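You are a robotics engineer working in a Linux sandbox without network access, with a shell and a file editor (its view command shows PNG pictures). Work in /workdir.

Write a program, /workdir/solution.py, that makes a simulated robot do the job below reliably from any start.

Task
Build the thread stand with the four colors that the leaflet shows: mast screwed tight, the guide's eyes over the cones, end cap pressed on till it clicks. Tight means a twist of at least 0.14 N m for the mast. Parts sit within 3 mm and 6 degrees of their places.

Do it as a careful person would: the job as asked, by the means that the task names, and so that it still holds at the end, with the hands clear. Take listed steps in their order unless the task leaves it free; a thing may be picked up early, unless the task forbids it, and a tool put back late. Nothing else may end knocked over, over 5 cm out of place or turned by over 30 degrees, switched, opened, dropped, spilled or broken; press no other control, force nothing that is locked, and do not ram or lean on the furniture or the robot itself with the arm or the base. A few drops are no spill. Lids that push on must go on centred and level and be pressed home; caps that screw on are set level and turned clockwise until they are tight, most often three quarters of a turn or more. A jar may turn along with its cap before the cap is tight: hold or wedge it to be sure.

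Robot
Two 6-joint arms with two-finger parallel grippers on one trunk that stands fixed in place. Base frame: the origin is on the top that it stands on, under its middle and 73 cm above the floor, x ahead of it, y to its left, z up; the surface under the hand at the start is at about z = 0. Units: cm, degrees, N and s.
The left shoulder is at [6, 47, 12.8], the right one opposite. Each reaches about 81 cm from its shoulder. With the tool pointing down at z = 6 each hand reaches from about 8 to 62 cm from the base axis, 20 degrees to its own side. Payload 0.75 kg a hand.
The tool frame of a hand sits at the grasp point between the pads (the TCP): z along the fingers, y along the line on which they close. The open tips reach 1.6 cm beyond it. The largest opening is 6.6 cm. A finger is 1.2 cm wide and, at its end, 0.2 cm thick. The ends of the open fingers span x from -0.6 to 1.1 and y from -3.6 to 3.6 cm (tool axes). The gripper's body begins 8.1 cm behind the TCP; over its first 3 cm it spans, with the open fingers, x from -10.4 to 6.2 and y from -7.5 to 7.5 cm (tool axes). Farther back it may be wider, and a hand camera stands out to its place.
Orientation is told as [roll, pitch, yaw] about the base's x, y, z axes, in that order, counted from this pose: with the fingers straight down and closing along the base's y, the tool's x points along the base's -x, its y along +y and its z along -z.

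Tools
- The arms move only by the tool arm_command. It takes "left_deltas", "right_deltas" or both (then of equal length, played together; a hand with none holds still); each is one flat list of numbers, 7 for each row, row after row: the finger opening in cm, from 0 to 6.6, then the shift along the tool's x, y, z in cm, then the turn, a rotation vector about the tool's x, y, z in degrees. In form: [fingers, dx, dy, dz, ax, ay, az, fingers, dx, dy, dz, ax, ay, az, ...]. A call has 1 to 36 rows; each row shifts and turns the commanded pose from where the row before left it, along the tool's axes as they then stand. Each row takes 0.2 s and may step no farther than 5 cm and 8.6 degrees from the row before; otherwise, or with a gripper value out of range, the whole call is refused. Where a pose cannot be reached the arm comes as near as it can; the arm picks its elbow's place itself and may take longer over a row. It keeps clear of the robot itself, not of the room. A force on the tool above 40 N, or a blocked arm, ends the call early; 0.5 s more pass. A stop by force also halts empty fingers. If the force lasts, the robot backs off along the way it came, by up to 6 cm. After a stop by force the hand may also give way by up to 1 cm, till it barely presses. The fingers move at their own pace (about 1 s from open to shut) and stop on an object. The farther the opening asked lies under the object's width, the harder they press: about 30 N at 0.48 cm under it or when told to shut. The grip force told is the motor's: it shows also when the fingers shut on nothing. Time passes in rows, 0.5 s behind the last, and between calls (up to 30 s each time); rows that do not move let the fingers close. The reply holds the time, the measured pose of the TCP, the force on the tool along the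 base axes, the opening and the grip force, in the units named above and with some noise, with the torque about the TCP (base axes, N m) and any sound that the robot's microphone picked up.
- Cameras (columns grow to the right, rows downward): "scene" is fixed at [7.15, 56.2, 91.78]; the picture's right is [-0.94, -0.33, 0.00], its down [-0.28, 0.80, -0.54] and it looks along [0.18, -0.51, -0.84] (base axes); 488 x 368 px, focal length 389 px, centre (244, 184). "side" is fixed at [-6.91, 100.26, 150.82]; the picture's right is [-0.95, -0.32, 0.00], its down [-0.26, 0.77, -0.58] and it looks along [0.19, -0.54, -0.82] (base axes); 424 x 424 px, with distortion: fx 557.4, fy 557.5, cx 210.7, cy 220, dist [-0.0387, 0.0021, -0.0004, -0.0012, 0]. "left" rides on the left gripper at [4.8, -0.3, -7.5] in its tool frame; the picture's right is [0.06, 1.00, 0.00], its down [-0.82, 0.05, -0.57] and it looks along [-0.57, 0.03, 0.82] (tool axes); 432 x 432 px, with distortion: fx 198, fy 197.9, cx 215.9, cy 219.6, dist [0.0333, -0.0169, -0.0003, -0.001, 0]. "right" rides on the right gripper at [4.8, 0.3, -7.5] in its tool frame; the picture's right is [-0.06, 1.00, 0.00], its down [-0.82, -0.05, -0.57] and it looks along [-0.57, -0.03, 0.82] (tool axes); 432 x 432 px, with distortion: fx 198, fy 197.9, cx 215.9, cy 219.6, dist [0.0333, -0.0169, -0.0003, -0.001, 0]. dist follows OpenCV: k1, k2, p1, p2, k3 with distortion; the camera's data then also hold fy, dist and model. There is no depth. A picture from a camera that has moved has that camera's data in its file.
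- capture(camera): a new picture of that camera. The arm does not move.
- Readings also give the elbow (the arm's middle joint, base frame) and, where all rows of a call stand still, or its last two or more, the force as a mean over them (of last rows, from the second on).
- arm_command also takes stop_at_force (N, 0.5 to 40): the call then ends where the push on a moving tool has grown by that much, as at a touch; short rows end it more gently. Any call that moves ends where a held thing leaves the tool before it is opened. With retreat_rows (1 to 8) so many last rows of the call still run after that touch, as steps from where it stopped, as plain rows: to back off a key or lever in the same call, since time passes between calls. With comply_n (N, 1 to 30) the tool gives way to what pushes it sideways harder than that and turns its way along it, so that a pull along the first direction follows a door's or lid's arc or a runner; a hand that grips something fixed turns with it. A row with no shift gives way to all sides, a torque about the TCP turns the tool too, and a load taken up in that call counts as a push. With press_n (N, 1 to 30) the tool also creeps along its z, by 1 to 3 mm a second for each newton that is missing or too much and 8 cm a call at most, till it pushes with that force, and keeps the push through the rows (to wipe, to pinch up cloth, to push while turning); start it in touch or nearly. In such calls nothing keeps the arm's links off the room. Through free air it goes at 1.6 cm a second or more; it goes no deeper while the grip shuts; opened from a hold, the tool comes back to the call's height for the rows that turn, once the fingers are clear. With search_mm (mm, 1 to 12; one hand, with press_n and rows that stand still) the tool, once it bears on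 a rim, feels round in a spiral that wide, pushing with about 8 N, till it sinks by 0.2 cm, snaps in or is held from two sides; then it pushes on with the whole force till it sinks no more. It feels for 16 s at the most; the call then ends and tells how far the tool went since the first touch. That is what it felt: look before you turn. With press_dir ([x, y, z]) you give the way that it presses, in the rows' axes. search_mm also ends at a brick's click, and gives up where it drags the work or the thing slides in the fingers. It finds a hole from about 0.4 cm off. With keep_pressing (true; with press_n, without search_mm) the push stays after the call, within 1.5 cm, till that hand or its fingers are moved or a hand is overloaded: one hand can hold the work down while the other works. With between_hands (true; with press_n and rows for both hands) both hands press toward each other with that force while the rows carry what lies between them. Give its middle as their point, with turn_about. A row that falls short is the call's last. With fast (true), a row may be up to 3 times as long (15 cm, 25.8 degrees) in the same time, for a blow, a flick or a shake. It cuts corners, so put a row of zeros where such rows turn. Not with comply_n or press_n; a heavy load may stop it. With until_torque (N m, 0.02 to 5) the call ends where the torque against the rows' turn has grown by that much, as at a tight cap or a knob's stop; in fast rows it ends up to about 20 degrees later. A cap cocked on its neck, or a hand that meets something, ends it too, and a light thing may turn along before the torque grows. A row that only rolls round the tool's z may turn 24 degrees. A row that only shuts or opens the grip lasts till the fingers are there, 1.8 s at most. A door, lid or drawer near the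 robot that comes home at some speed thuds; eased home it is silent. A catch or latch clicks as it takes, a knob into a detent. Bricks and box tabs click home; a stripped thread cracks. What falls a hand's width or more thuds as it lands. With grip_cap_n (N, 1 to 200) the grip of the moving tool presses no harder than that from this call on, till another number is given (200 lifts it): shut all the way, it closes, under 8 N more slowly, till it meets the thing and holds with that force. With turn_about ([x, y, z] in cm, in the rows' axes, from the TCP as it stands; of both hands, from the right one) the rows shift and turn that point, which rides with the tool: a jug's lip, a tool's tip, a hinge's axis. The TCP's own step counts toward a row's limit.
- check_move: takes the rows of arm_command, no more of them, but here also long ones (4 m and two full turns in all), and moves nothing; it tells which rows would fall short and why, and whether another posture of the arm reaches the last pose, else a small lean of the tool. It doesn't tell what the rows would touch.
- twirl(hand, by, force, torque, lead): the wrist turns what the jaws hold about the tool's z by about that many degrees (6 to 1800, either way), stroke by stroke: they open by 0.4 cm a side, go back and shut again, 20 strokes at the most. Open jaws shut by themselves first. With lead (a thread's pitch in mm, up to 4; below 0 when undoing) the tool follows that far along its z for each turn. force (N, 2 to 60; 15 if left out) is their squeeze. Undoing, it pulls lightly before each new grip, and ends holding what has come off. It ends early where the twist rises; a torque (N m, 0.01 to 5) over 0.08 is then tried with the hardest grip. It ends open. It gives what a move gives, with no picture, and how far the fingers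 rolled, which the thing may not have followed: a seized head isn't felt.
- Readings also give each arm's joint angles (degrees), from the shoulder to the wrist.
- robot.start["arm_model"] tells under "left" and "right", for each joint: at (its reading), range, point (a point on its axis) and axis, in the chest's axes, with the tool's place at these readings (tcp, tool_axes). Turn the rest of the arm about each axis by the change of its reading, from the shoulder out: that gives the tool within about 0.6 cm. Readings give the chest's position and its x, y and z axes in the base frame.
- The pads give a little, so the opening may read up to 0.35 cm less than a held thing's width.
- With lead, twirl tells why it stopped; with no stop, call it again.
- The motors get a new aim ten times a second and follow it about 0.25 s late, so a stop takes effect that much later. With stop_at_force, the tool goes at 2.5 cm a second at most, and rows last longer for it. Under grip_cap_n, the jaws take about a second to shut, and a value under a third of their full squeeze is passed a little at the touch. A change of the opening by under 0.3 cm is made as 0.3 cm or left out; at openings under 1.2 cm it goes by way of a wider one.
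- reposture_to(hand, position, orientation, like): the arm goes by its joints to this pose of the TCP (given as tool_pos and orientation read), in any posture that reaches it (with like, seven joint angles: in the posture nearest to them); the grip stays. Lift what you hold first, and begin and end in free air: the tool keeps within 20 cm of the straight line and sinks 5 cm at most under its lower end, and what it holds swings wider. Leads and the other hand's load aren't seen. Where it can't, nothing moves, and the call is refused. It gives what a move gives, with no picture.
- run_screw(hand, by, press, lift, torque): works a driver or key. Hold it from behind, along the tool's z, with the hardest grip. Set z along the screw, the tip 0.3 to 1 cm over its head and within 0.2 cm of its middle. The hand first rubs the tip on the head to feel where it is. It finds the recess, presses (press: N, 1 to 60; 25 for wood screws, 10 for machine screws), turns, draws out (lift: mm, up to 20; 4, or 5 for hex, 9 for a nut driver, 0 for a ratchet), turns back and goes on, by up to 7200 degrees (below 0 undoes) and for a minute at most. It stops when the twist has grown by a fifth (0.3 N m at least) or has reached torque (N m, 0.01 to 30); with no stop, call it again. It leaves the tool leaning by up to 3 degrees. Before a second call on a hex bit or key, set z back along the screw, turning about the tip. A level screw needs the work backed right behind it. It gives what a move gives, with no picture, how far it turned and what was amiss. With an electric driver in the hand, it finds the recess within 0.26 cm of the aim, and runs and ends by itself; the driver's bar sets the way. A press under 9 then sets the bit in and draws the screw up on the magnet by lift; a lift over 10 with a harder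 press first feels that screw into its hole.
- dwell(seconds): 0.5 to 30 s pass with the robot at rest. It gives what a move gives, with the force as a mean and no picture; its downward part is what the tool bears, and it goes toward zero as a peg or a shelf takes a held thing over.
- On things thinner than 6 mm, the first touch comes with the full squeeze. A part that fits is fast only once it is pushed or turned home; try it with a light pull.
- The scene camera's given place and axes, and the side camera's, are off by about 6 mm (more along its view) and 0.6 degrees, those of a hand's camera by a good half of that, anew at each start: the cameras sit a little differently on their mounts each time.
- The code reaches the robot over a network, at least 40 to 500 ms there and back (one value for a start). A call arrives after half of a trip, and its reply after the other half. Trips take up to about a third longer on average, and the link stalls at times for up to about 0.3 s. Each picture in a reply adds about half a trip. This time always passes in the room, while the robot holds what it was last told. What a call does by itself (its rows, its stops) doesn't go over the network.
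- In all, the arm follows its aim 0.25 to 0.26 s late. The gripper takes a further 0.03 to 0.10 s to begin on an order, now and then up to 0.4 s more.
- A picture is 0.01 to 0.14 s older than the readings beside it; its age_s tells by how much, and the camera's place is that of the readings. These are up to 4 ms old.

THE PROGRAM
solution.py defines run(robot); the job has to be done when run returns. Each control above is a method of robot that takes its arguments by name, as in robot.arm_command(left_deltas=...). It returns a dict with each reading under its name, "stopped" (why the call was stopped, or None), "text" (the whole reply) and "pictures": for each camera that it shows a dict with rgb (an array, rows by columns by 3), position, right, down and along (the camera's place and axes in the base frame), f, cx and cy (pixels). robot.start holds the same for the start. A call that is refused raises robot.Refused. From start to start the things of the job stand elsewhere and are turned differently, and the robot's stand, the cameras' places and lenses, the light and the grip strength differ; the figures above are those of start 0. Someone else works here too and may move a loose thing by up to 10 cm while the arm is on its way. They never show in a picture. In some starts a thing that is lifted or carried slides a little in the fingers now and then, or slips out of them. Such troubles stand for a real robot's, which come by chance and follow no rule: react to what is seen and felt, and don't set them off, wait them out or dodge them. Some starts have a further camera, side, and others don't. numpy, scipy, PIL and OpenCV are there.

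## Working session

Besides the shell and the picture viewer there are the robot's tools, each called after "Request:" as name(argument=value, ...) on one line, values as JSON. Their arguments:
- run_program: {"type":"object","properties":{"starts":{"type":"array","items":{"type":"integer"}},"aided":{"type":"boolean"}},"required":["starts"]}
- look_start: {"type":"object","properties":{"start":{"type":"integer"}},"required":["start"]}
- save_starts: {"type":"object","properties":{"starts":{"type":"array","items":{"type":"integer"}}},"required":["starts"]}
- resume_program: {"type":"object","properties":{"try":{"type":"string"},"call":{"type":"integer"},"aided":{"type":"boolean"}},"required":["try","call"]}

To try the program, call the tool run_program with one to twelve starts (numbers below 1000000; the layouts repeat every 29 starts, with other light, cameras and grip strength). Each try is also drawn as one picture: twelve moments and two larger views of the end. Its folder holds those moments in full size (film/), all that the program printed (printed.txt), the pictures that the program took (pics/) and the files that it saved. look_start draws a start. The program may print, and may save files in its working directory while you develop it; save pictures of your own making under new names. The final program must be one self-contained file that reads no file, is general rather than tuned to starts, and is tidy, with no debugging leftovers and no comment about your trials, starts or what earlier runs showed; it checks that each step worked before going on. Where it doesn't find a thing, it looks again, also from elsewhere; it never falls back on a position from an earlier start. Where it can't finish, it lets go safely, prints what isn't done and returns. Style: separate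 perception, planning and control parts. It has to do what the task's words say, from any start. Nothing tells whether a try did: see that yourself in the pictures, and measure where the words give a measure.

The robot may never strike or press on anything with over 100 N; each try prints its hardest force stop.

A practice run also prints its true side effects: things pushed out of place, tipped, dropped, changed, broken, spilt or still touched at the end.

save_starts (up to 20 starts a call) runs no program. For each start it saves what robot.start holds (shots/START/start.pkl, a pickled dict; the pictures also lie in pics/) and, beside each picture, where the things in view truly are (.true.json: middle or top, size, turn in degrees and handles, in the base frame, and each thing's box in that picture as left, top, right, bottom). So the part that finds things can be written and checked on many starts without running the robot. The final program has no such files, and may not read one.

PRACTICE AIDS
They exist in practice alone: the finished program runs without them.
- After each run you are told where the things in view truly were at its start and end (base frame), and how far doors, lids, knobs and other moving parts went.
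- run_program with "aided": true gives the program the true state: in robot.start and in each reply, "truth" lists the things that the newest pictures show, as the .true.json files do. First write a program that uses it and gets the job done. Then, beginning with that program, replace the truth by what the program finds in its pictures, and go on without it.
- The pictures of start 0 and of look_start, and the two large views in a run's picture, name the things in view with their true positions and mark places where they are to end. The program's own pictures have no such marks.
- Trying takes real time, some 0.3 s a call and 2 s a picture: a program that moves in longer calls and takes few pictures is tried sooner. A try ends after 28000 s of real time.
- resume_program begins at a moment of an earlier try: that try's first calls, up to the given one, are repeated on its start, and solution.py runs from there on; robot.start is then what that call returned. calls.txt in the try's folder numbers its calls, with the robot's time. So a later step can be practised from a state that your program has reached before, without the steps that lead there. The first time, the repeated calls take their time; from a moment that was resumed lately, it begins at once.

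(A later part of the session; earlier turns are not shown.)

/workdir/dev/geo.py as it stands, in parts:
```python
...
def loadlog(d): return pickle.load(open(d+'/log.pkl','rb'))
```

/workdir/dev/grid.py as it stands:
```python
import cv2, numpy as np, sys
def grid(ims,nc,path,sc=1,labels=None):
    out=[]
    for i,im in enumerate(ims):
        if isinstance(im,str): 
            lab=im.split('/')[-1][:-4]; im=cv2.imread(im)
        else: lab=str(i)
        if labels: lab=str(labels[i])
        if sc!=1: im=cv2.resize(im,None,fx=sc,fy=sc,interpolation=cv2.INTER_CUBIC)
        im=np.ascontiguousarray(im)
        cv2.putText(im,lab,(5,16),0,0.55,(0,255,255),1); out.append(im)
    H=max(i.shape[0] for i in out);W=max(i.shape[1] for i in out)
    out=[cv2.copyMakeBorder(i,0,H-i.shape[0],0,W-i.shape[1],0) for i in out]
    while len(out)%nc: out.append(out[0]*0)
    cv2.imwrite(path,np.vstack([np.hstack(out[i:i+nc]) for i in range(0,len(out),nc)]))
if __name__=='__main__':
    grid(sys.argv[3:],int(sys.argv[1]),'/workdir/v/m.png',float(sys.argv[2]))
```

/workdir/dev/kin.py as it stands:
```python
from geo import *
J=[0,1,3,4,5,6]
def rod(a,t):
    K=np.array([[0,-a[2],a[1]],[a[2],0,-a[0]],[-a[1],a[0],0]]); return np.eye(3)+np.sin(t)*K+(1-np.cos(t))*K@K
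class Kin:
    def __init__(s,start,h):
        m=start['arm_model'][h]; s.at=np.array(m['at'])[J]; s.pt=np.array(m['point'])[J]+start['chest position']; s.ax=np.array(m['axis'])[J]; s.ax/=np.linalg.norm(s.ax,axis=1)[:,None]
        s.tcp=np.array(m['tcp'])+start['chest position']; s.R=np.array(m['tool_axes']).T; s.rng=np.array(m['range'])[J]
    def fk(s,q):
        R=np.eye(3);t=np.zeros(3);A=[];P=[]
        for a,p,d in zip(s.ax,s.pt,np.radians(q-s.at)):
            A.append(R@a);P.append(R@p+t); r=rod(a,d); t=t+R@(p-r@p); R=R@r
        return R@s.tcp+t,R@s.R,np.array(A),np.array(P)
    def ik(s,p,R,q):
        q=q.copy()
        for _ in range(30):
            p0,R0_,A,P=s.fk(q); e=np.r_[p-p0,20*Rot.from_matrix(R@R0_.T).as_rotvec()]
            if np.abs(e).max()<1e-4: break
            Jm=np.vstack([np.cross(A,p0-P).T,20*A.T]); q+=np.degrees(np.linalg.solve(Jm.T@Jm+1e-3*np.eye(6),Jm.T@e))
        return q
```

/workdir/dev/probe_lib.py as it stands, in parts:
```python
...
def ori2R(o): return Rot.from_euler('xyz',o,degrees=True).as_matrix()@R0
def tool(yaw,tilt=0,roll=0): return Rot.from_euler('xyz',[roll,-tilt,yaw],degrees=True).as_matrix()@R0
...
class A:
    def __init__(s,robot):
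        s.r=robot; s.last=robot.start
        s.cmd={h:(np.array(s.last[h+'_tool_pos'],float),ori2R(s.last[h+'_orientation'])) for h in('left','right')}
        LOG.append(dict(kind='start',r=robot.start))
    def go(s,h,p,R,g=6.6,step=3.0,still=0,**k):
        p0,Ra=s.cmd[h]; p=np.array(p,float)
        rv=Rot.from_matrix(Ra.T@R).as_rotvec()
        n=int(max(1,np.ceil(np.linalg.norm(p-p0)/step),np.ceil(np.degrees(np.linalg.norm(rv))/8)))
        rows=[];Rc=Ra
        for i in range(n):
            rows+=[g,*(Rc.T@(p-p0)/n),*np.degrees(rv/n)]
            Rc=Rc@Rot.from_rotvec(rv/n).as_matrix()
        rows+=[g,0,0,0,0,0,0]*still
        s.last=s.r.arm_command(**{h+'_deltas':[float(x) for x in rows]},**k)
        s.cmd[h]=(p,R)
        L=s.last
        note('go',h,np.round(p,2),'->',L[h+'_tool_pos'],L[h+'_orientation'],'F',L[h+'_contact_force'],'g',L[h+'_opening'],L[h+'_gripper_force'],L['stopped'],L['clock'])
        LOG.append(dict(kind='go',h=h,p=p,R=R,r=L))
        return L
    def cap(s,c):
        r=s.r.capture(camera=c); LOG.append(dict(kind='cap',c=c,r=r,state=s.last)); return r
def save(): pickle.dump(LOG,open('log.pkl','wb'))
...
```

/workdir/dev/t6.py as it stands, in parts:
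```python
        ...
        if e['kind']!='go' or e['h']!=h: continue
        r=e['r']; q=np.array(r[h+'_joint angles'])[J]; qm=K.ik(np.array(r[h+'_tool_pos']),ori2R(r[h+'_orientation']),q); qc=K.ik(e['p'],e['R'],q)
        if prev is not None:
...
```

View /workdir/v/m.png

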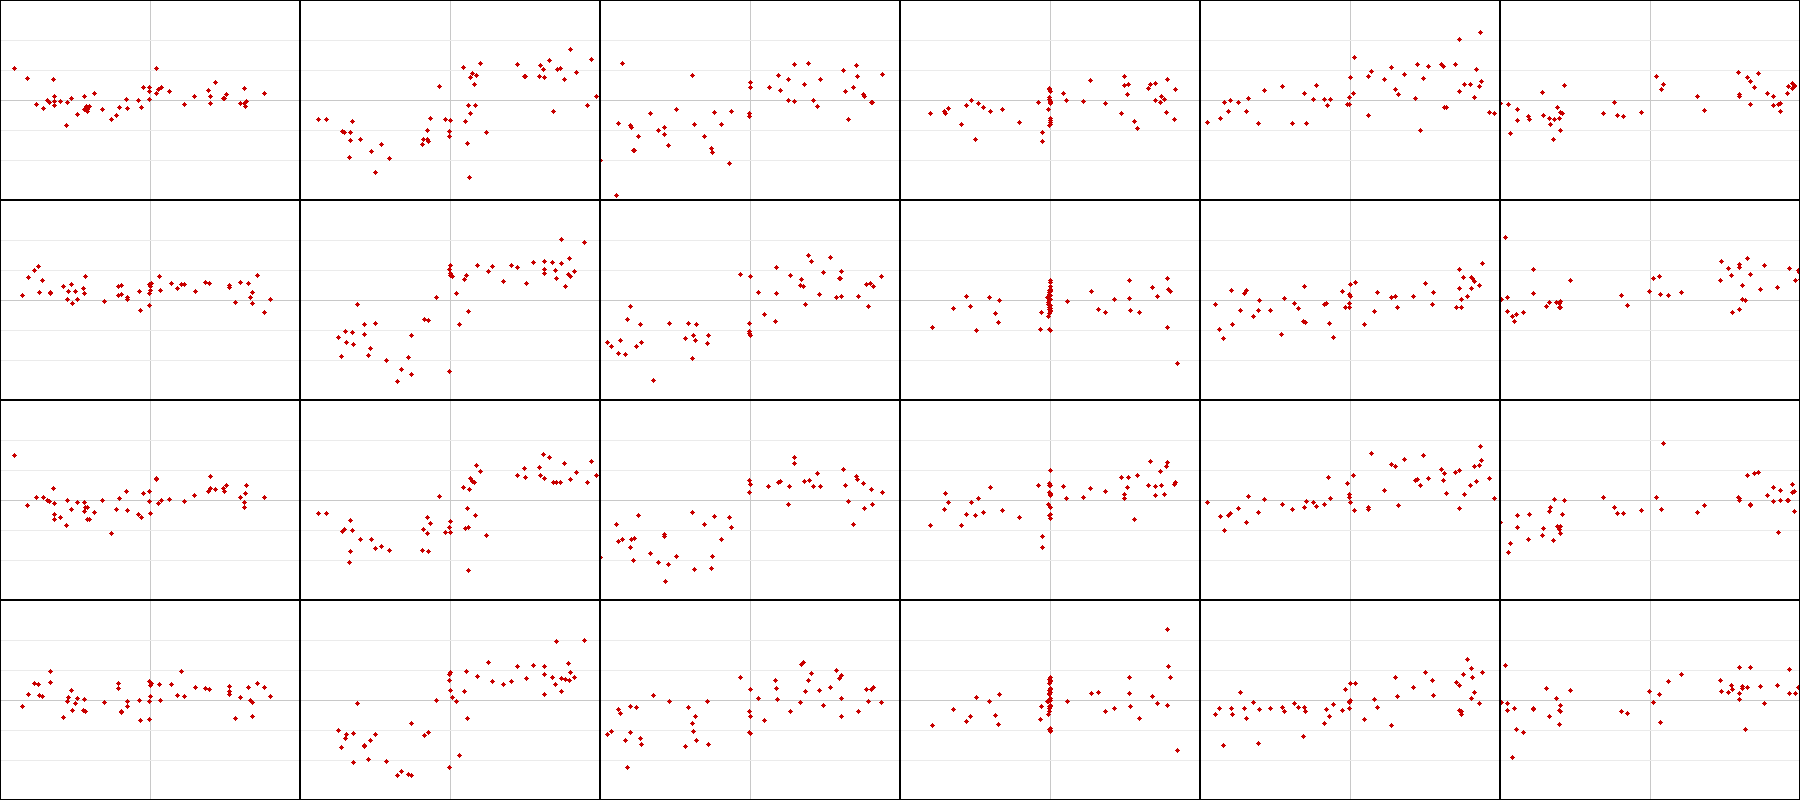

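```bash
cd /workdir; cat dev/probe_lib.py > solution.py; cat >> solution.py <<'E'
def run(robot):
    a=A(robot); h='left'
    a.go('right',[38,-30,30],tool(0))
    R=tool(-55,15); p=np.array([30,8,16.])
    a.go(h,p,R,still=1)
    rad=np.array([24,-39,0])/45.8; tan=np.array([39,24,0])/45.8
    for d,st in ((np.array([0,0,1.]),0.2),(rad,0.15),(tan,0.1)):
        for s in [-1]*10+[1]*14+[-1]*10:
            p=p+d*st*s; a.go(h,p,R,still=0)
        for k in range(2): a.go(h,p,R,still=4)
    for g in (0,1,2,3,4,5,6.6):
        a.go(h,p,R,g=g,still=2); a.cap(h)
    save()
E
cat > dev/t7.py <<'E'
import sys; sys.path.insert(0,'dev')
from kin import *
np.set_printoptions(suppress=True,linewidth=200,precision=2)
L=loadlog(sys.argv[1]); h='left'; K=Kin(L[0]['r'],h); D=[]
for e in L:
    if e['kind']!='go' or e['h']!=h: continue
    r=e['r']; q=np.array(r[h+'_joint angles'])[J]; qm=K.ik(np.array(r[h+'_tool_pos']),ori2R(r[h+'_orientation']),q); qc=K.ik(e['p'],e['R'],q)
    p,R,A,P=K.fk(qm); tau=np.cross(A,(p-P)/100)@r[h+'_contact_force']+A@r[h+'_torque']
    D.append((qc,qm,tau,np.r_[np.array(r[h+'_tool_pos'])-e['p'],r['clock'],0,0]))
D=np.array(D); print(np.diff(D[:,3,3])[:10])
W=620;H=230; rows=[]
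for j in range(6):
    im=np.full((H,W*2,3),255,np.uint8); m=D[:,0,j].mean(); sc=H/2/(np.abs(D[:,:2,j]-m).max()+.05)
    for k,col in((0,(0,0,200)),(1,(200,0,0))): cv2.polylines(im,[np.int32([(i*W*2/len(D),H/2-(v-m)*sc) for i,v in enumerate(D[:,k,j])])],False,col,1,cv2.LINE_AA)
    cv2.putText(im,f'j{j} half range {H/2/sc:.2f}',(5,15),0,.5,0)
    i2=np.full((H,H*2,3),255,np.uint8); e=D[:,0,j]-D[:,1,j]; t=D[:,2,j]
    for a,b in zip(e,t): cv2.circle(i2,(int(H+a/np.abs(e).max()*H*.9),int(H/2-b/np.abs(t).max()*H*.45)),2,(0,120,0),-1)
    pf=np.polyfit(e,t,1); cv2.putText(i2,f'e {e.min():.2f} {e.max():.2f} k {pf[0]:.2f} b {pf[1]:.2f} sd {np.std(t-np.polyval(pf,e)):.3f}',(5,15),0,.5,0)
    rows.append(cv2.copyMakeBorder(np.hstack([im,i2]),0,1,0,0,0))
cv2.imwrite('v/m.png',np.vstack(rows))
E
```

```text
(no output)
```

Request:
run_program(starts=[18])

```text
start 18: the program ran to its end; ended at 111 s after 124 calls; force stops 0; side effects: none; picture: runs/006_start18/film.png
truly, at the start (base frame, cm): cone stand base middle [29.8, 2.0, 4.8], turned -90.0 degrees; cone holder middle [26.0, 24.0, 3.0], turned -90.0 degrees; cone holder middle [43.3, 31.8, 3.0], turned 160.0 degrees; cone holder middle [34.8, 24.0, 3.0], turned -90.0 degrees; cone holder middle [34.8, 32.8, 3.0], turned -90.0 degrees; blue thread cone middle [45.2, -26.3, 6.1], turned -108.0 degrees; white thread cone middle [26.0, -19.5, 6.1], turned -90.0 degrees; black thread cone middle [37.3, -39.6, 6.1], turned -73.0 degrees; beige thread cone middle [35.0, -19.5, 6.1], turned -90.0 degrees; thread guide middle [43.2, 2.0, 1.6], turned -90.0 degrees; mast middle [27.0, 41.8, 13.8], turned -90.0 degrees; end cap middle [42.3, 39.1, 1.9], turned 100.0 degrees; red thread cone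 middle [26.0, -28.5, 6.1], turned -90.0 degrees; green work board middle [34.5, 2.0, 0.5], turned -90.0 degrees; peg block middle [27.0, 41.8, 2.5], turned -90.0 degrees; leaflet middle [62.6, 15.3, 13.3], turned -89.0 degrees
truly, at the end (base frame, cm): cone stand base middle [29.8, 2.0, 4.8], turned -90.0 degrees; cone holder middle [26.0, 24.0, 3.0], turned -90.0 degrees; cone holder middle [43.3, 31.8, 3.0], turned 160.0 degrees; cone holder middle [34.8, 24.0, 3.0], turned -90.0 degrees; cone holder middle [34.8, 32.8, 3.0], turned -90.0 degrees; blue thread cone middle [45.2, -26.3, 6.1], turned -108.0 degrees; white thread cone middle [26.0, -19.5, 6.1], turned -90.0 degrees; black thread cone middle [37.3, -39.6, 6.1], turned -73.0 degrees; beige thread cone middle [35.0, -19.5, 6.1], turned -90.0 degrees; thread guide middle [43.2, 2.0, 1.6], turned -90.0 degrees; mast middle [27.0, 41.8, 13.8], turned -90.0 degrees; end cap middle [42.3, 39.1, 1.9], turned 100.0 degrees; green work board middle [34.5, 2.0, 0.5], turned -90.0 degrees; red thread cone middle [26.0, -28.5, 6.1], turned -90.0 degrees; leaflet middle [62.6, 15.3, 13.3], turned -89.0 degrees; peg block middle [27.0, 41.8, 2.5], turned -90.0 degrees
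```

```bash
cd /workdir; python3 dev/t7.py $(ls -d runs/* | tail -1)
```

```text
[1.  0.9 0.8 0.8 0.9 0.8 0.8 0.9 0.8 0.9]
```

View /workdir/v/m.png

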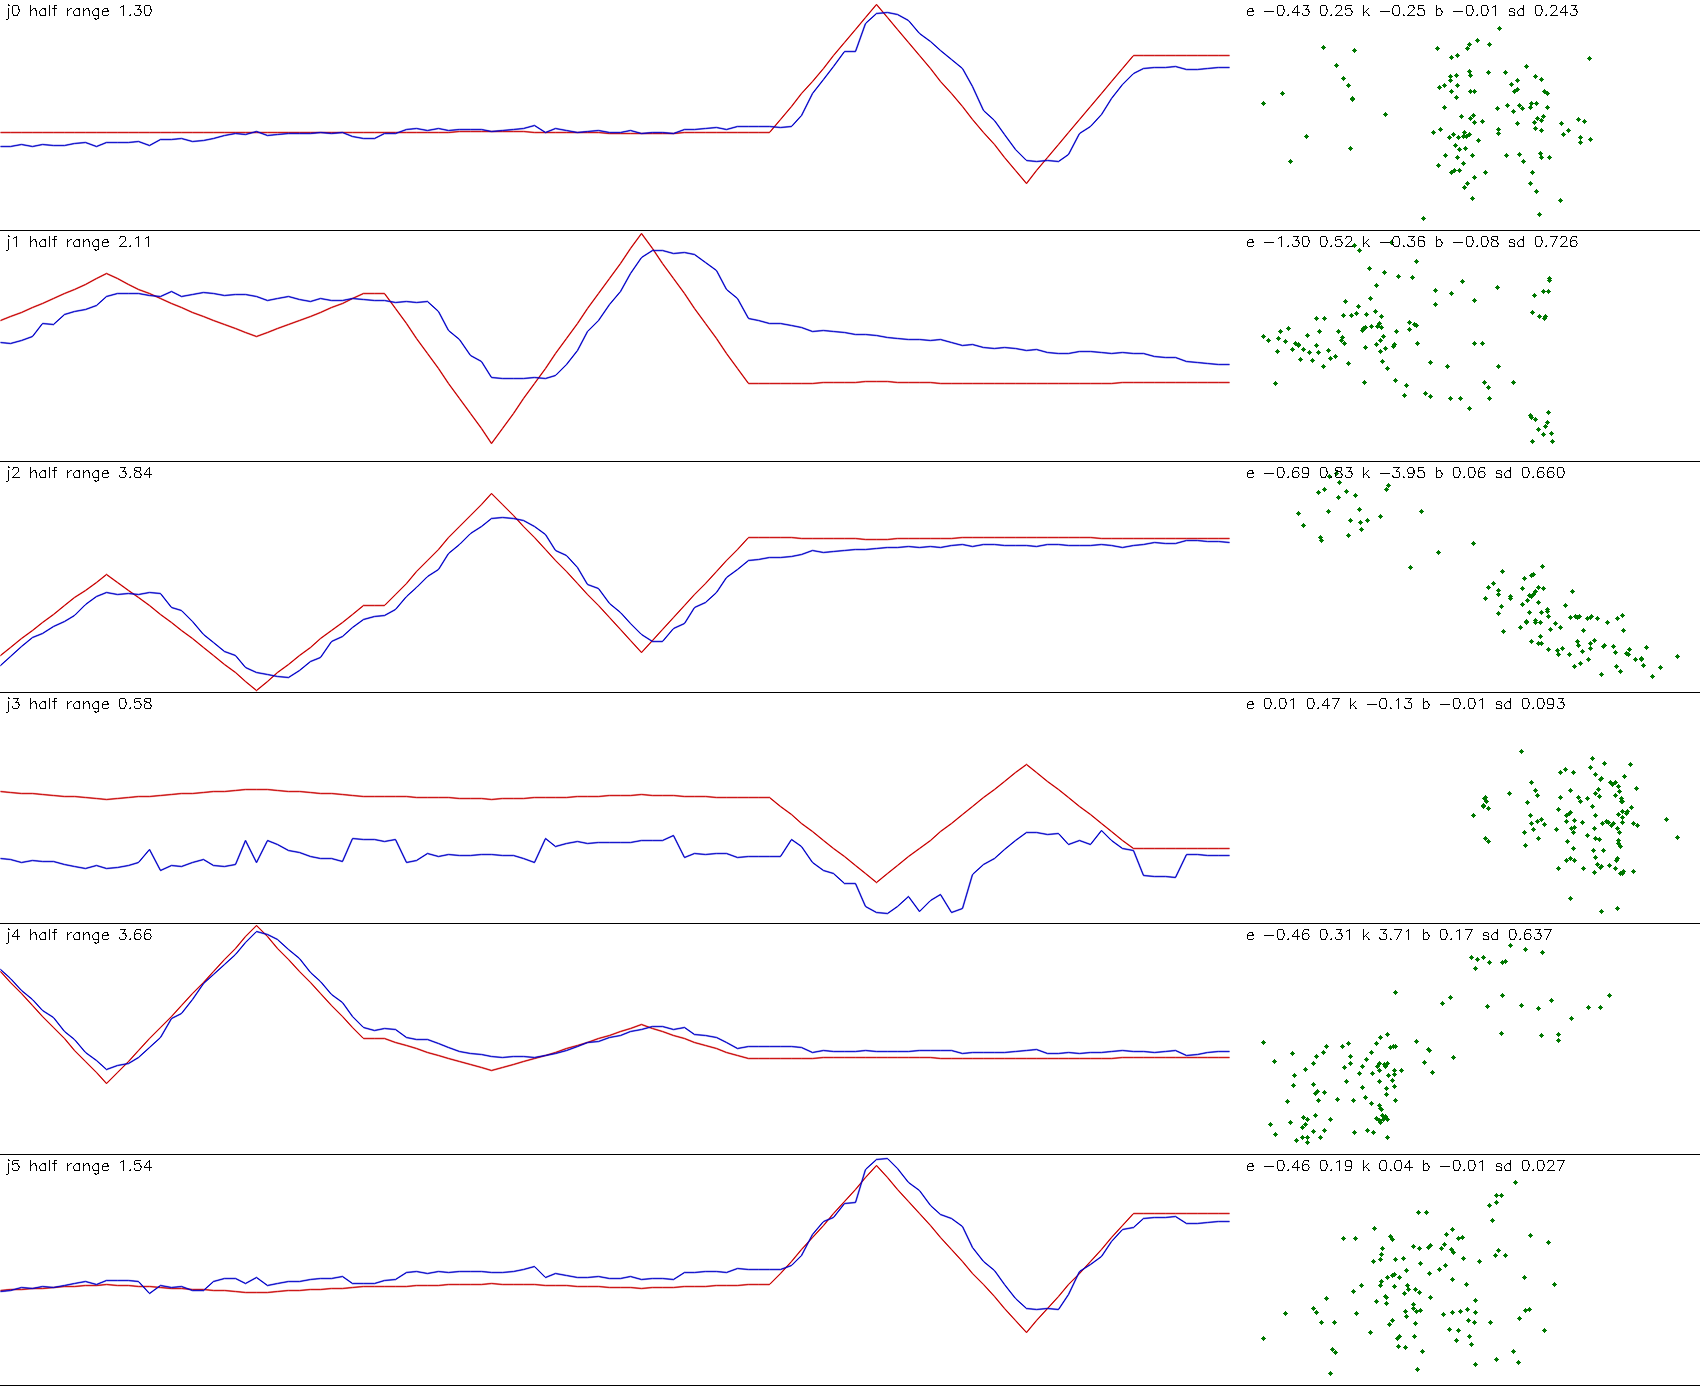

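```bash
cd /workdir; mkdir -p src; cat > src/10_geometry.py <<'E'
# ======================================================================================
# Geometry
# ======================================================================================
UP = np.array([0.0, 0.0, 1.0])
TOOL_DOWN = np.diag([-1.0, 1.0, -1.0])


def unit(v):
    v = np.asarray(v, float)
    return v / np.maximum(np.linalg.norm(v, axis=-1, keepdims=True), 1e-12)


def cross(a, b):
    return np.stack([a[..., 1] * b[..., 2] - a[..., 2] * b[..., 1],
                     a[..., 2] * b[..., 0] - a[..., 0] * b[..., 2],
                     a[..., 0] * b[..., 1] - a[..., 1] * b[..., 0]], -1)


def rot(vector):
    """Rotation matrix of a rotation vector in degrees."""
    return cv2.Rodrigues(np.radians(np.asarray(vector, float)))[0]


def rotvec(matrix):
    """Rotation vector, in degrees, of a rotation matrix."""
    return np.degrees(Rotation.from_matrix(matrix).as_rotvec())


def angle_between(a, b):
    return float(np.degrees(np.arctan2(np.linalg.norm(cross(a, b)), np.dot(a, b))))


def swing(a, b):
    """The smallest rotation that takes direction a to direction b."""
    axis = cross(unit(a), unit(b))
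    if np.linalg.norm(axis) < 1e-9:
        axis = cross(unit(a), unit([0.6, 0.8, 0.1]))
    return rot(unit(axis) * angle_between(a, b))


def heading(v):
    return float(np.degrees(np.arctan2(v[1], v[0])))


def wrap(angle):
    return (angle + 180.0) % 360.0 - 180.0


def flat_distance(a, b):
    return float(np.hypot(a[0] - b[0], a[1] - b[1]))


class Pose:
    """A rigid transform: position p (cm) and axes R (columns)."""

    def __init__(self, p=(0.0, 0.0, 0.0), R=None):
        self.p = np.array(p, float)
        self.R = np.eye(3) if R is None else np.array(R, float)

    def __matmul__(self, other):
        return Pose(self.p + self.R @ other.p, self.R @ other.R)

    def __call__(self, points):
        return np.asarray(points, float) @ self.R.T + self.p

    def inverse(self):
        return Pose(-self.R.T @ self.p, self.R.T)

    def local(self, points):
        return (np.asarray(points, float) - self.p) @ self.R

    def shifted(self, shift):
        return Pose(self.p + shift, self.R)

    def raised(self, height):
        return Pose(self.p + UP * height, self.R)

    def turned(self, vector, about=None):
        """Turned by a rotation vector (base axes) about a point, by default its own."""
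        about = self.p if about is None else about
        turn = rot(vector)
        return Pose(about + turn @ (self.p - about), turn @ self.R)

    def toward(self, other, share):
        return Pose(self.p + share * (other.p - self.p), self.R @ rot(share * rotvec(self.R.T @ other.R)))

    @property
    def axis(self):
        return self.R[:, 2]

    @property
    def tilt(self):
        return angle_between(self.axis, UP)

    @property
    def yaw(self):
        return heading(self.R[:, 0])


def flat_pose(x, y, z, yaw=0.0):
    return Pose((x, y, z), rot(UP * yaw))


def tool_pose(position, yaw, lean=0.0):
    """Fingers down, leaning by `lean` degrees toward the direction `yaw`."""
    return Pose(position, rot(UP * yaw) @ rot([0.0, -lean, 0.0]) @ TOOL_DOWN)


class Chain:
    """Kinematics of one arm in the frame of its readings."""
    JOINTS = [0, 1, 3, 4, 5, 6]

    def __init__(self, start, hand):
        model = start["arm_model"][hand]
        chest = Pose(start["chest position"], np.array(start["chest axes"]).T)
        self.home = np.array(model["at"])[self.JOINTS]
        self.limits = np.array(model["range"])[self.JOINTS]
        self.points = chest(np.array(model["point"])[self.JOINTS])
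        self.axes = unit(np.array(model["axis"])[self.JOINTS] @ chest.R.T)
        u, _, vt = np.linalg.svd(np.array(model["tool_axes"]).T)
        self.tool = chest @ Pose(model["tcp"], u @ vt)
        self.shoulder = self.points[1]
        self.reach = (np.linalg.norm(self.points[2] - self.points[1])
                      + np.linalg.norm(self.points[4] - self.points[2]))
        self.wrist = self.tool.local(self.points[4])

    @staticmethod
    def screws(axes, points, angles):
        """The motion made by turning about each axis in turn, and the axes as it leaves them."""
        R, p = np.eye(3), np.zeros(3)
        new_axes, new_points = np.empty((6, 3)), np.empty((6, 3))
        for j in range(6):
            new_axes[j], new_points[j] = R @ axes[j], R @ points[j] + p
            turn = rot(axes[j] * angles[j])
            p, R = p + R @ (points[j] - turn @ points[j]), R @ turn
        return Pose(p, R), new_axes, new_points

    def forward(self, q):
        motion, axes, points = self.screws(self.axes, self.points, q - self.home)
        return motion @ self.tool, axes, points

    @staticmethod
    def jacobian(axes, points, point):
        """Turn (degrees) and shift (cm) of a point on the tool for a degree of each joint."""
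        return np.vstack([axes.T, np.radians(cross(axes, point - points)).T])
E
cat > src/00_head.py <<'E'
"""Builds the four-cone thread stand that the leaflet shows."""
import copy

import cv2
import numpy as np
from scipy import ndimage
from scipy.spatial.transform import Rotation


E
cat > src/30_camera.py <<'E'
# ======================================================================================
# Perception: pictures and self-calibration
# ======================================================================================
BOARD_TOP = 0.9
BOARD_HALF = np.array([13.5, 45.0])
BOARD_GRID = 5.08
BOARD_GRID_ORIGIN = np.array([2.16, 2.54])


def sample(image, uv):
    """Bilinear look-up of an image at an array of pixel positions."""
    flat = np.asarray(uv, np.float32).reshape(-1, 2)
    count = len(flat)
    flat = np.vstack([flat, np.zeros((256 - count % 256, 2), np.float32)]).reshape(-1, 256, 2)
    values = cv2.remap(image, flat, None, cv2.INTER_LINEAR, borderMode=cv2.BORDER_REPLICATE)
    return values.reshape((-1,) + image.shape[2:])[:count].reshape(np.shape(uv)[:-1] + image.shape[2:])


def blur(image, sigma):
    return cv2.GaussianBlur(image, (0, 0), sigma)


def grow(mask, pixels):
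    """A mask grown by so many pixels, or shrunk if the number is negative."""
    kernel = cv2.getStructuringElement(cv2.MORPH_ELLIPSE, (2 * abs(pixels) + 1,) * 2)
    return (cv2.dilate if pixels > 0 else cv2.erode)(mask.astype(np.uint8), kernel) > 0


def peak_offsets(score, offsets, curve=None):
    """For each row, where the score peaks (between samples) and how high."""
    curve = score if curve is None else curve
    k = np.clip(score.argmax(1), 1, score.shape[1] - 2)
    i = np.arange(len(k))
    a, b, c = curve[i, k - 1], curve[i, k], curve[i, k + 1]
    fine = np.clip(0.5 * (a - c) / np.minimum(a - 2 * b + c, -1e-9), -1, 1)
    return offsets[k] + fine * (offsets[1] - offsets[0]), score[i, k]


class View:
    """One picture with its lens and its place. `pose` is the best estimate of the true place."""

    def __init__(self, picture, hand=None, q=None, opening=None):
        self.rgb = np.asarray(picture["rgb"]).astype(np.float32)
        u, _, vt = np.linalg.svd(np.array([picture["right"], picture["down"], picture["along"]], float).T)
        self.read = self.pose = Pose(picture["position"], u @ vt)
        self.focal = np.array([picture["f"], picture.get("fy", picture["f"])], float)
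        self.centre = np.array([picture["cx"], picture["cy"]], float) - 0.5
        self.dist = np.array(picture.get("dist", np.zeros(5)), float)
        self.size = np.array(self.rgb.shape[1::-1])
        self.hand, self.q, self.opening = hand, q, opening
        self.tool = None
        self.cache = {}

    def _distort(self, xy):
        k1, k2, p1, p2, k3 = self.dist
        x, y = xy[..., 0], xy[..., 1]
        r2 = np.minimum(x * x + y * y, 2.8)
        k = 1 + r2 * (k1 + r2 * (k2 + r2 * k3))
        return np.stack([x * k + 2 * p1 * x * y + p2 * (r2 + 2 * x * x),
                         y * k + p1 * (r2 + 2 * y * y) + 2 * p2 * x * y], -1)

    def project(self, points):
        """Pixel positions of points; those behind the camera land far outside the picture."""
        local = self.pose.local(points)
        depth = local[..., 2:]
        uv = self._distort(local[..., :2] / np.maximum(depth, 0.5)) * self.focal + self.centre
        return np.where(depth > 0.5, np.clip(uv, -2000, 2000), -2000.0)

    def lens_rays(self, uv):
        seen = (np.asarray(uv, float) - self.centre) / self.focal
        xy = seen
        for _ in range(4):
            xy = xy + seen - self._distort(xy)
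        return np.concatenate([xy, np.ones_like(xy[..., :1])], -1)

    def rays(self, uv):
        return self.lens_rays(uv) @ self.pose.R.T

    def on_level(self, uv, z):
        rays = self.rays(uv)
        return self.pose.p + rays * ((z - self.pose.p[2]) / np.minimum(rays[..., 2:], -1e-3))

    def inside(self, uv, margin=1.0):
        return ((uv >= margin) & (uv <= self.size - 1 - margin)).all(-1)

    def green(self):
        if "green" not in self.cache:
            r, g, b = np.moveaxis(blur(self.rgb, 0.8) + 2, -1, 0)
            self.cache["green"] = grow(grow((g > 1.15 * r) & (g > 1.05 * b) & (g > 18), -1), 1)
        return self.cache["green"]


def board_rim_points(view):
    """Pixels where the green board meets the bare table, with their outward normals."""
    green = view.green()
    if green.sum() < 200:
        return np.zeros((0, 2)), np.zeros((0, 2))
    r, g, b = np.moveaxis(blur(view.rgb, 0.8) + 2, -1, 0)
    table = (r > 0.9 * g) & (r < 1.35 * g) & (b < 0.85 * g) & (b > 0.45 * g) & (g > 1.1 * np.median(g[green]))
    soft = blur(green.astype(np.float32), 2.0)
    v, u = (index[::3] for index in np.nonzero(green & ~grow(green, -1)))
    uv = np.stack([u, v], 1).astype(float)
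    normal = -unit(np.stack([cv2.Sobel(soft, cv2.CV_32F, 1, 0)[v, u], cv2.Sobel(soft, cv2.CV_32F, 0, 1)[v, u]], 1))

    def across(image, offsets):
        return sample(image.astype(np.float32), uv[:, None] + normal[:, None] * np.array(offsets)[:, None])

    keep = ((across(table, [4, 6, 8, 11]).mean(1) > 0.7) & (across(green, [-2, -4]).mean(1) > 0.7)
            & view.inside(uv, 5))
    offsets = np.arange(-3, 3.01, 0.5)
    profile = across(blur(view.rgb[..., 0], 0.7), offsets)
    shift, _ = peak_offsets(profile[:, 2:] - profile[:, :-2], offsets[1:-1])
    return (uv + normal * shift[:, None])[keep], normal[keep]


def board_grid_points(view, board, reach):
    """Pixels on the board's printed grid near where it is expected: (pixels, axis, coordinate)."""
    pieces = []
    for axis in (0, 1):
        lines = BOARD_GRID_ORIGIN[axis] + BOARD_GRID * np.arange(-10, 10)
        along = np.arange(1.75 - BOARD_HALF[1 - axis], BOARD_HALF[1 - axis] - 1.2, 2.5)
        for line in lines[np.abs(lines) < BOARD_HALF[axis] - 0.8]:
            pieces += [(line, s, 0, 0) if axis == 0 else (s, line, 0, 1) for s in along]
    pieces = np.array(pieces)
    middle = board(pieces[:, :3])
    near = view.inside(view.project(middle), 8) & (np.linalg.norm(middle - view.pose.p, axis=1) < 44)
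    pieces, middle = pieces[near], middle[near]
    axis = pieces[:, 3].astype(int)
    if len(pieces) == 0:
        return np.zeros((0, 2)), axis, np.zeros(0)
    line = view.project(middle[:, None] + board.R.T[1 - axis][:, None] * np.linspace(-1.2, 1.2, 17)[:, None])
    normal = unit(line[:, -1] - line[:, 0]) @ np.array([[0.0, 1.0], [-1.0, 0.0]])
    offsets = np.arange(-reach - 3, reach + 3.01, 0.5)
    uv = line[:, None] + normal[:, None, None] * offsets[:, None, None]
    light = ndimage.gaussian_filter1d(sample(np.log(view.rgb.sum(2) + 12), uv).mean(2), 1.0, axis=1)
    bare = (sample(grow(view.green(), -1).astype(np.float32), uv) * view.inside(uv)).min(2)
    mid = light[:, 5:-5]
    ridge = mid - (light[:, 2:-8] + light[:, 8:-2]) / 2
    score = np.minimum(1.5 * ridge, 2 * np.minimum(mid - light[:, :-10], mid - light[:, 10:]))
    score *= ndimage.minimum_filter1d(bare, 11, axis=1)[:, 5:-5] > 0.5
    shift, strength = peak_offsets(score, offsets[5:-5], ridge)
    keep = (strength > 0.012) & (np.abs(shift) < reach)
    return ((line[:, 8] + normal * shift[:, None])[keep], axis[keep], pieces[np.arange(len(axis)), axis][keep])


class Calibration:
    """Estimates each arm's joint offsets, sag and camera mount, and the board's place, from the
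    board's rim and grid in the hand cameras' pictures."""
    ARM_MEAN = np.r_[np.zeros(12), 0.05, -0.35, -0.4, np.zeros(3)]
    ARM_SPREAD = np.r_[1.0, 0.8, 0.8, 2.5, 2.0, 3.5, [0.35] * 3, 0.35, 0.35, 0.5, 0.06, 0.15, 0.25, [0.08] * 3]
    PICTURE_SPREAD = np.r_[[0.05] * 3, [0.03] * 3]
    SIZE = len(ARM_MEAN)

    def __init__(self, chains):
        self.chains = chains
        self.slot = {hand: slice(i * self.SIZE, (i + 1) * self.SIZE) for i, hand in enumerate(chains)}
        self.x = np.r_[self.ARM_MEAN, self.ARM_MEAN, np.zeros(3)]
        self.mean = self.x.copy()
        self.info = np.diag(np.r_[self.ARM_SPREAD, self.ARM_SPREAD, 10.0, 10.0, 10.0] ** -2.0)

    @property
    def board(self):
        return flat_pose(self.x[-3], self.x[-2], BOARD_TOP, self.x[-1])

    def _terms(self, hand, q):
        """The motion from read to true places at this posture, and what it is made of."""
        tool, axes, points = self.chains[hand].forward(q)
        masses = [((points[1] + points[2]) / 2, 0.08), ((points[2] + points[4]) / 2, 0.07), (tool([-1, 0, -11]), 0.08)]
        load = np.zeros((6, 3))
        for k, j in enumerate((1, 2, 4)):
            load[j, k] = sum(m * cross(at - points[j], -UP) @ axes[j] for at, m in masses[k:])
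        x = self.x[self.slot[hand]]
        error = Chain.screws(axes, points, x[:6] + load @ x[12:15])[0].shifted(x[15:18])
        return error, tool, axes, points, load

    def error(self, hand, q):
        return self._terms(hand, q)[0]

    def _predict(self, view):
        """Sets the view's place from the model; returns how its place on the board varies with x."""
        error, tool, axes, points, load = self._terms(view.hand, view.q)
        x = self.x[self.slot[view.hand]]
        view.pose = error @ view.read.turned(tool.R @ x[6:9]).shifted(tool.R @ x[9:12])
        view.tool = error @ view.read_tool
        joints = Chain.jacobian(axes, points, view.read.p)
        basis = np.zeros((6, len(self.x)))
        basis[:, self.slot[view.hand]] = np.hstack([joints, np.kron(np.eye(2), tool.R), joints @ load, np.eye(6)[:, 3:]])
        basis[3, -3] = basis[4, -2] = -1.0
        basis[:, -1:] = -Chain.jacobian(UP[None], self.board.p[None], view.pose.p)
        return basis

    def _lines(self, view, uv, axis, value):
        """Misfit in pixels of points that should lie on lines of the board, and its derivatives."""
        board = self.board
        rays = view.rays(uv)
        arm = rays * ((BOARD_TOP - view.pose.p[2]) / np.minimum(rays[:, 2:], -1e-3))
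        normal = board.R.T[axis]
        slope = normal - UP * (np.sum(normal * rays, 1) / np.minimum(rays[:, 2], -1e-3))[:, None]
        pixel = np.linalg.norm((slope @ view.pose.R)[:, :2], axis=1) * (arm @ view.pose.axis) / view.focal[0]
        misfit = np.sum((view.pose.p + arm - board.p) * normal, 1) - value
        return misfit / pixel, np.hstack([np.radians(cross(arm, slope)), slope]) / pixel[:, None]

    def _evidence(self, view, scale, grid_reach):
        """Normal equations for the view's place from the rim and the grid, and the share that fits."""
        if "rim" not in view.cache:
            view.cache["rim"] = board_rim_points(view)
        uv, normal = view.cache["rim"]
        at = self.board.local(view.on_level(uv, BOARD_TOP))
        out = self.board.local(view.on_level(uv + normal, BOARD_TOP)) - at
        axis = (np.abs(out[:, 1]) > np.abs(out[:, 0])).astype(int)
        i = np.arange(len(uv))
        value = np.sign(out[i, axis]) * (BOARD_HALF[axis] - 0.04)
        keep = (np.abs(at[i, axis] - value) < 7) & (np.linalg.norm(self.board(at) - view.pose.p, axis=1) < 60)
        sets = [(uv[keep], axis[keep], value[keep], 0.9)]
        if grid_reach:
            view.cache["grid"] = board_grid_points(view, self.board, grid_reach)
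        if "grid" in view.cache:
            sets.append(view.cache["grid"] + (0.3,))
        H, g, misfits = np.zeros((6, 6)), np.zeros(6), []
        for uv, axis, value, noise in sets:
            misfit, slope = self._lines(view, uv, axis, value)
            weight = 1 / (1 + (misfit / scale) ** 2) ** 2 / max(noise, scale) ** 2
            H += slope.T @ (slope * weight[:, None])
            g += slope.T @ (misfit * weight)
            misfits.append(np.abs(misfit))
        view.misfit = np.concatenate(misfits)
        return H, g

    def _step(self, views, scale, grid_reach=0):
        """One Gauss-Newton step; returns the information that the views and the prior hold."""
        info, pull = self.info.copy(), self.info @ (self.x - self.mean)
        for view in views:
            basis = self._predict(view)
            H, g = self._evidence(view, scale, grid_reach)
            soften = np.linalg.inv(np.eye(6) + H * self.PICTURE_SPREAD ** 2)
            info += basis.T @ soften @ H @ basis
            pull += basis.T @ soften @ g
        self.x = self.x - np.linalg.solve(info, pull)
        return info

    def _polish(self, view):
        self._predict(view)
        H, g = self._evidence(view, 0.6, 0)
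        step = -np.linalg.solve(H + np.diag(self.PICTURE_SPREAD ** -2.0), g)
        nudge = view.pose.turned(step[:3]).shifted(step[3:]) @ view.pose.inverse()
        view.pose, view.tool = nudge @ view.pose, nudge @ view.tool

    def _seed_board(self, views):
        points = []
        for view in views:
            self._predict(view)
            v, u = np.nonzero(grow(view.green(), -3)[::4, ::4])
            found = view.on_level(np.stack([u, v], 1) * 4.0, BOARD_TOP)
            points.append(found[np.linalg.norm(found - view.pose.p, axis=1) < 55, :2])
        cells = np.unique(np.round(np.vstack(points)), axis=0)
        if len(cells) < 300:
            raise Trouble("the work board is not in sight")
        along = np.linalg.svd(cells - cells.mean(0), full_matrices=False)[2][0]
        frame = flat_pose(0, 0, 0, heading(along * np.sign(along[1])) - 90)
        low, high = np.percentile(cells @ frame.R[:2, :2], [1, 99], axis=0)
        self.x[-3:] = self.mean[-3:] = np.r_[frame.R[:2, :2] @ (low + high) / 2, frame.yaw]

    def solve(self, views):
        """Calibrates from scratch on a set of views; returns their median misfit in pixels."""
        self.__init__(self.chains)
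        self._seed_board(views)
        for view in views:
            view.cache.pop("grid", None)
        for scale, reach in ((40, 0), (20, 0), (10, 0), (5, 0), (3, 0), (1.5, 0), (2, 4), (1, 0), (0.7, 2), (0.6, 0)):
            info = self._step(views, scale, reach)
        self.info, self.mean = info, self.x.copy()
        for view in views:
            self._polish(view)
        return float(np.median(np.concatenate([view.misfit for view in views])))

    def add(self, view):
        """Places one more view and learns from it. A board that has slid is found again."""
        self._predict(view)
        self._evidence(view, 1.0, 0)
        if len(view.misfit) > 25 and np.percentile(view.misfit, 30) > 1.5:
            spread = np.linalg.inv(self.info)
            spread[-3:, -3:] += np.eye(3) * 4.0
            self.info = np.linalg.inv(spread)
            for scale in (12, 6, 3):
                self._step([view], scale)
        for scale, reach in ((1.5, 3), (0.8, 0), (0.6, 0)):
            info = self._step([view], scale, reach)
        self.info, self.mean = info, self.x.copy()
        self._polish(view)
E
cat > dev/build.py <<'E'
import glob,sys
def text(extra=()):
    return '\n\n'.join(open(f).read().rstrip('\n')+'\n' for f in sorted(glob.glob('/workdir/src/*.py'))+list(extra)).replace('\n\n\n\n','\n\n\n')
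if __name__=='__main__':
    open('/workdir/solution.py','w').write(text(sys.argv[1:]))
E
cat > dev/S.py <<'E'
import sys,glob,pickle,time; sys.path.insert(0,'/workdir/dev')
for _f in sorted(glob.glob('/workdir/src/*.py')): exec(compile(open(_f).read(),_f,'exec'))
from grid import grid
np.set_printoptions(suppress=True,linewidth=200,precision=2)
def rpose(st,h): return Pose(st[h+'_tool_pos'],Rotation.from_euler('xyz',st[h+'_orientation'],degrees=True).as_matrix()@TOOL_DOWN)
def probe_views(run):
    L=pickle.load(open(run+'/log.pkl','rb')); st=L[0]['r']; ch={h:Chain(st,h) for h in('left','right')}; V=[]
    for e in L:
        if e['kind']=='cap' and e['c'] in ch:
            h=e['c']; v=View(e['r']['pictures'][h],h,np.array(e['state'][h+'_joint angles'])[Chain.JOINTS],e['state'][h+'_opening']); v.read_tool=rpose(e['state'],h); V.append(v)
    return ch,V
E
cat > dev/t8.py <<'E'
from S import *
for run in ['runs/004_start12','runs/004_start18','runs/005_start18']:
    ch,V=probe_views(run); C=Calibration(ch); t=time.time(); print(run,C.solve(V),time.time()-t); print(C.x[:18],'\n',C.x[18:36],C.x[36:])
    if '004' in run:
        P=[(v.pose,v.tool) for v in V]
        for n in (4,8):
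            C2=Calibration(ch); sub=V[:48:48//n]+V[48::48//n]; C2.solve(sub); E=[]
            for v,(p,tl) in zip(V,P):
                C2._predict(v); E.append(np.r_[v.tool.p-tl.p,(v.pose@p.inverse())(tl.p-UP*10)-(tl.p-UP*10)])
            print(n,'mean',np.mean(E,0),'sd',np.std(E,0))
E
python3 dev/t8.py
```

```text
runs/004_start12 0.14202334377679826 2.6809074878692627
[-0.56 -0.01  0.37  1.08  0.33  1.21  0.07 -0.34  0.   -0.09 -0.08  0.15 -0.   -0.18  0.05  0.01 -0.04 -0.08] 
 [ 0.8   0.07  0.14 -1.68 -0.74 -3.33  0.31 -0.08 -0.04  0.67  0.02 -0.58  0.   -0.08 -0.09 -0.01  0.04  0.  ] [34.56  2.04  0.23]
4 mean [-0.03 -0.03 -0.03 -0.03  0.    0.  ] sd [0.01 0.06 0.02 0.04 0.04 0.02]
8 mean [-0.01 -0.02 -0.03 -0.02  0.   -0.  ] sd [0.02 0.02 0.01 0.02 0.02 0.02]
runs/004_start18 0.17596077857635656 2.604069471359253
[-0.98 -0.15  0.67  2.68  1.6  -2.88 -0.24 -0.22  0.03  0.46  0.   -0.67 -0.02 -0.26 -0.04  0.01  0.03 -0.14] 
 [ 0.67 -0.25  0.71 -1.36 -0.05 -4.51  0.29 -0.01 -0.05  0.26  0.07 -0.16  0.02 -0.12  0.   -0.01 -0.03 -0.01] [34.15  1.95  0.27]
4 mean [-0.1   0.03 -0.04  0.02  0.01  0.  ] sd [0.06 0.06 0.08 0.03 0.11 0.03]
8 mean [ 0.01  0.02 -0.02  0.03  0.01 -0.  ] sd [0.02 0.02 0.05 0.02 0.03 0.01]
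runs/005_start18 0.27172609959922883 1.0103576183319092
[-0.96  0.04  0.    2.63  1.47 -2.93 -0.34 -0.06  0.02  0.44 -0.01 -0.57 -0.03 -0.09 -0.33  0.01  0.04 -0.02] 
 [ 0.54 -0.59  1.01 -1.37 -0.06 -4.58  0.28 -0.05 -0.06  0.19  0.16 -0.16  0.05 -0.15 -0.39 -0.01 -0.04 -0.03] [34.23  1.92  0.25]
```

```bash
cd /workdir; cat > dev/t9.py <<'E'
from S import *
ch,V=probe_views('runs/005_start18'); C=Calibration(ch); C.solve(V)
def look(v,target,half,n=380,gain=1.6):
    """virtual camera aimed at the target, z up; ticks each cm at the target's distance"""
    t=np.array(target,float); a=unit(t-v.pose.p); r=unit(cross(a,UP)); u=cross(r,a)
    s=np.linspace(-half,half,n); P=t+s[None,:,None]*r-s[:,None,None]*u
    uv=v.project(P).astype(np.float32); im=cv2.remap(v.rgb,uv,None,cv2.INTER_CUBIC)
    im=np.clip(255*(np.clip(im,0,255)*gain/255)**0.8,0,255).astype(np.uint8)[:,:,::-1].copy()
    for k in range(-int(half),int(half)+1):
        x=int((k/half+1)*(n-1)/2); cv2.line(im,(x,n-8),(x,n),(0,255,255)); cv2.line(im,(0,x),(8,x),(0,255,255))
    cv2.putText(im,'el %.0f'%np.degrees(np.arcsin(-a[2])),(n-60,15),0,.5,(0,255,255))
    return im
if __name__=='__main__':
    o=np.array([-0.27,-0.05,0])
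    ims=[look(V[13],o+[34.8,24,3],3.5),look(V[25],o+[34.8,24,3],3.5),look(V[16],o+[42.3,39.1,1.9],2),look(V[6],o+[33.5,2,3],3),look(V[35],o+[30,4,5],5),
     look(V[18],o+[27,41.8,22.5],3),look(V[21],o+[27,41.8,22.5],3),look(V[23],o+[27,41.8,4],4),look(V[10],o+[45,2,2],3),look(V[9],o+[40.5,11,1.5],3),
     look(V[29],o+[35,-19.5,8],5),look(V[33],o+[26,-19.5,5.5],6.5),look(V[28],o+[26,-28.5,7],6),look(V[6],o+[27,5.5,5.5],4),look(V[34],o+[27,-2,5],5)]
    grid(ims,5,'v/m.png')
E
python3 dev/t9.py
```

```text
(no output)
```

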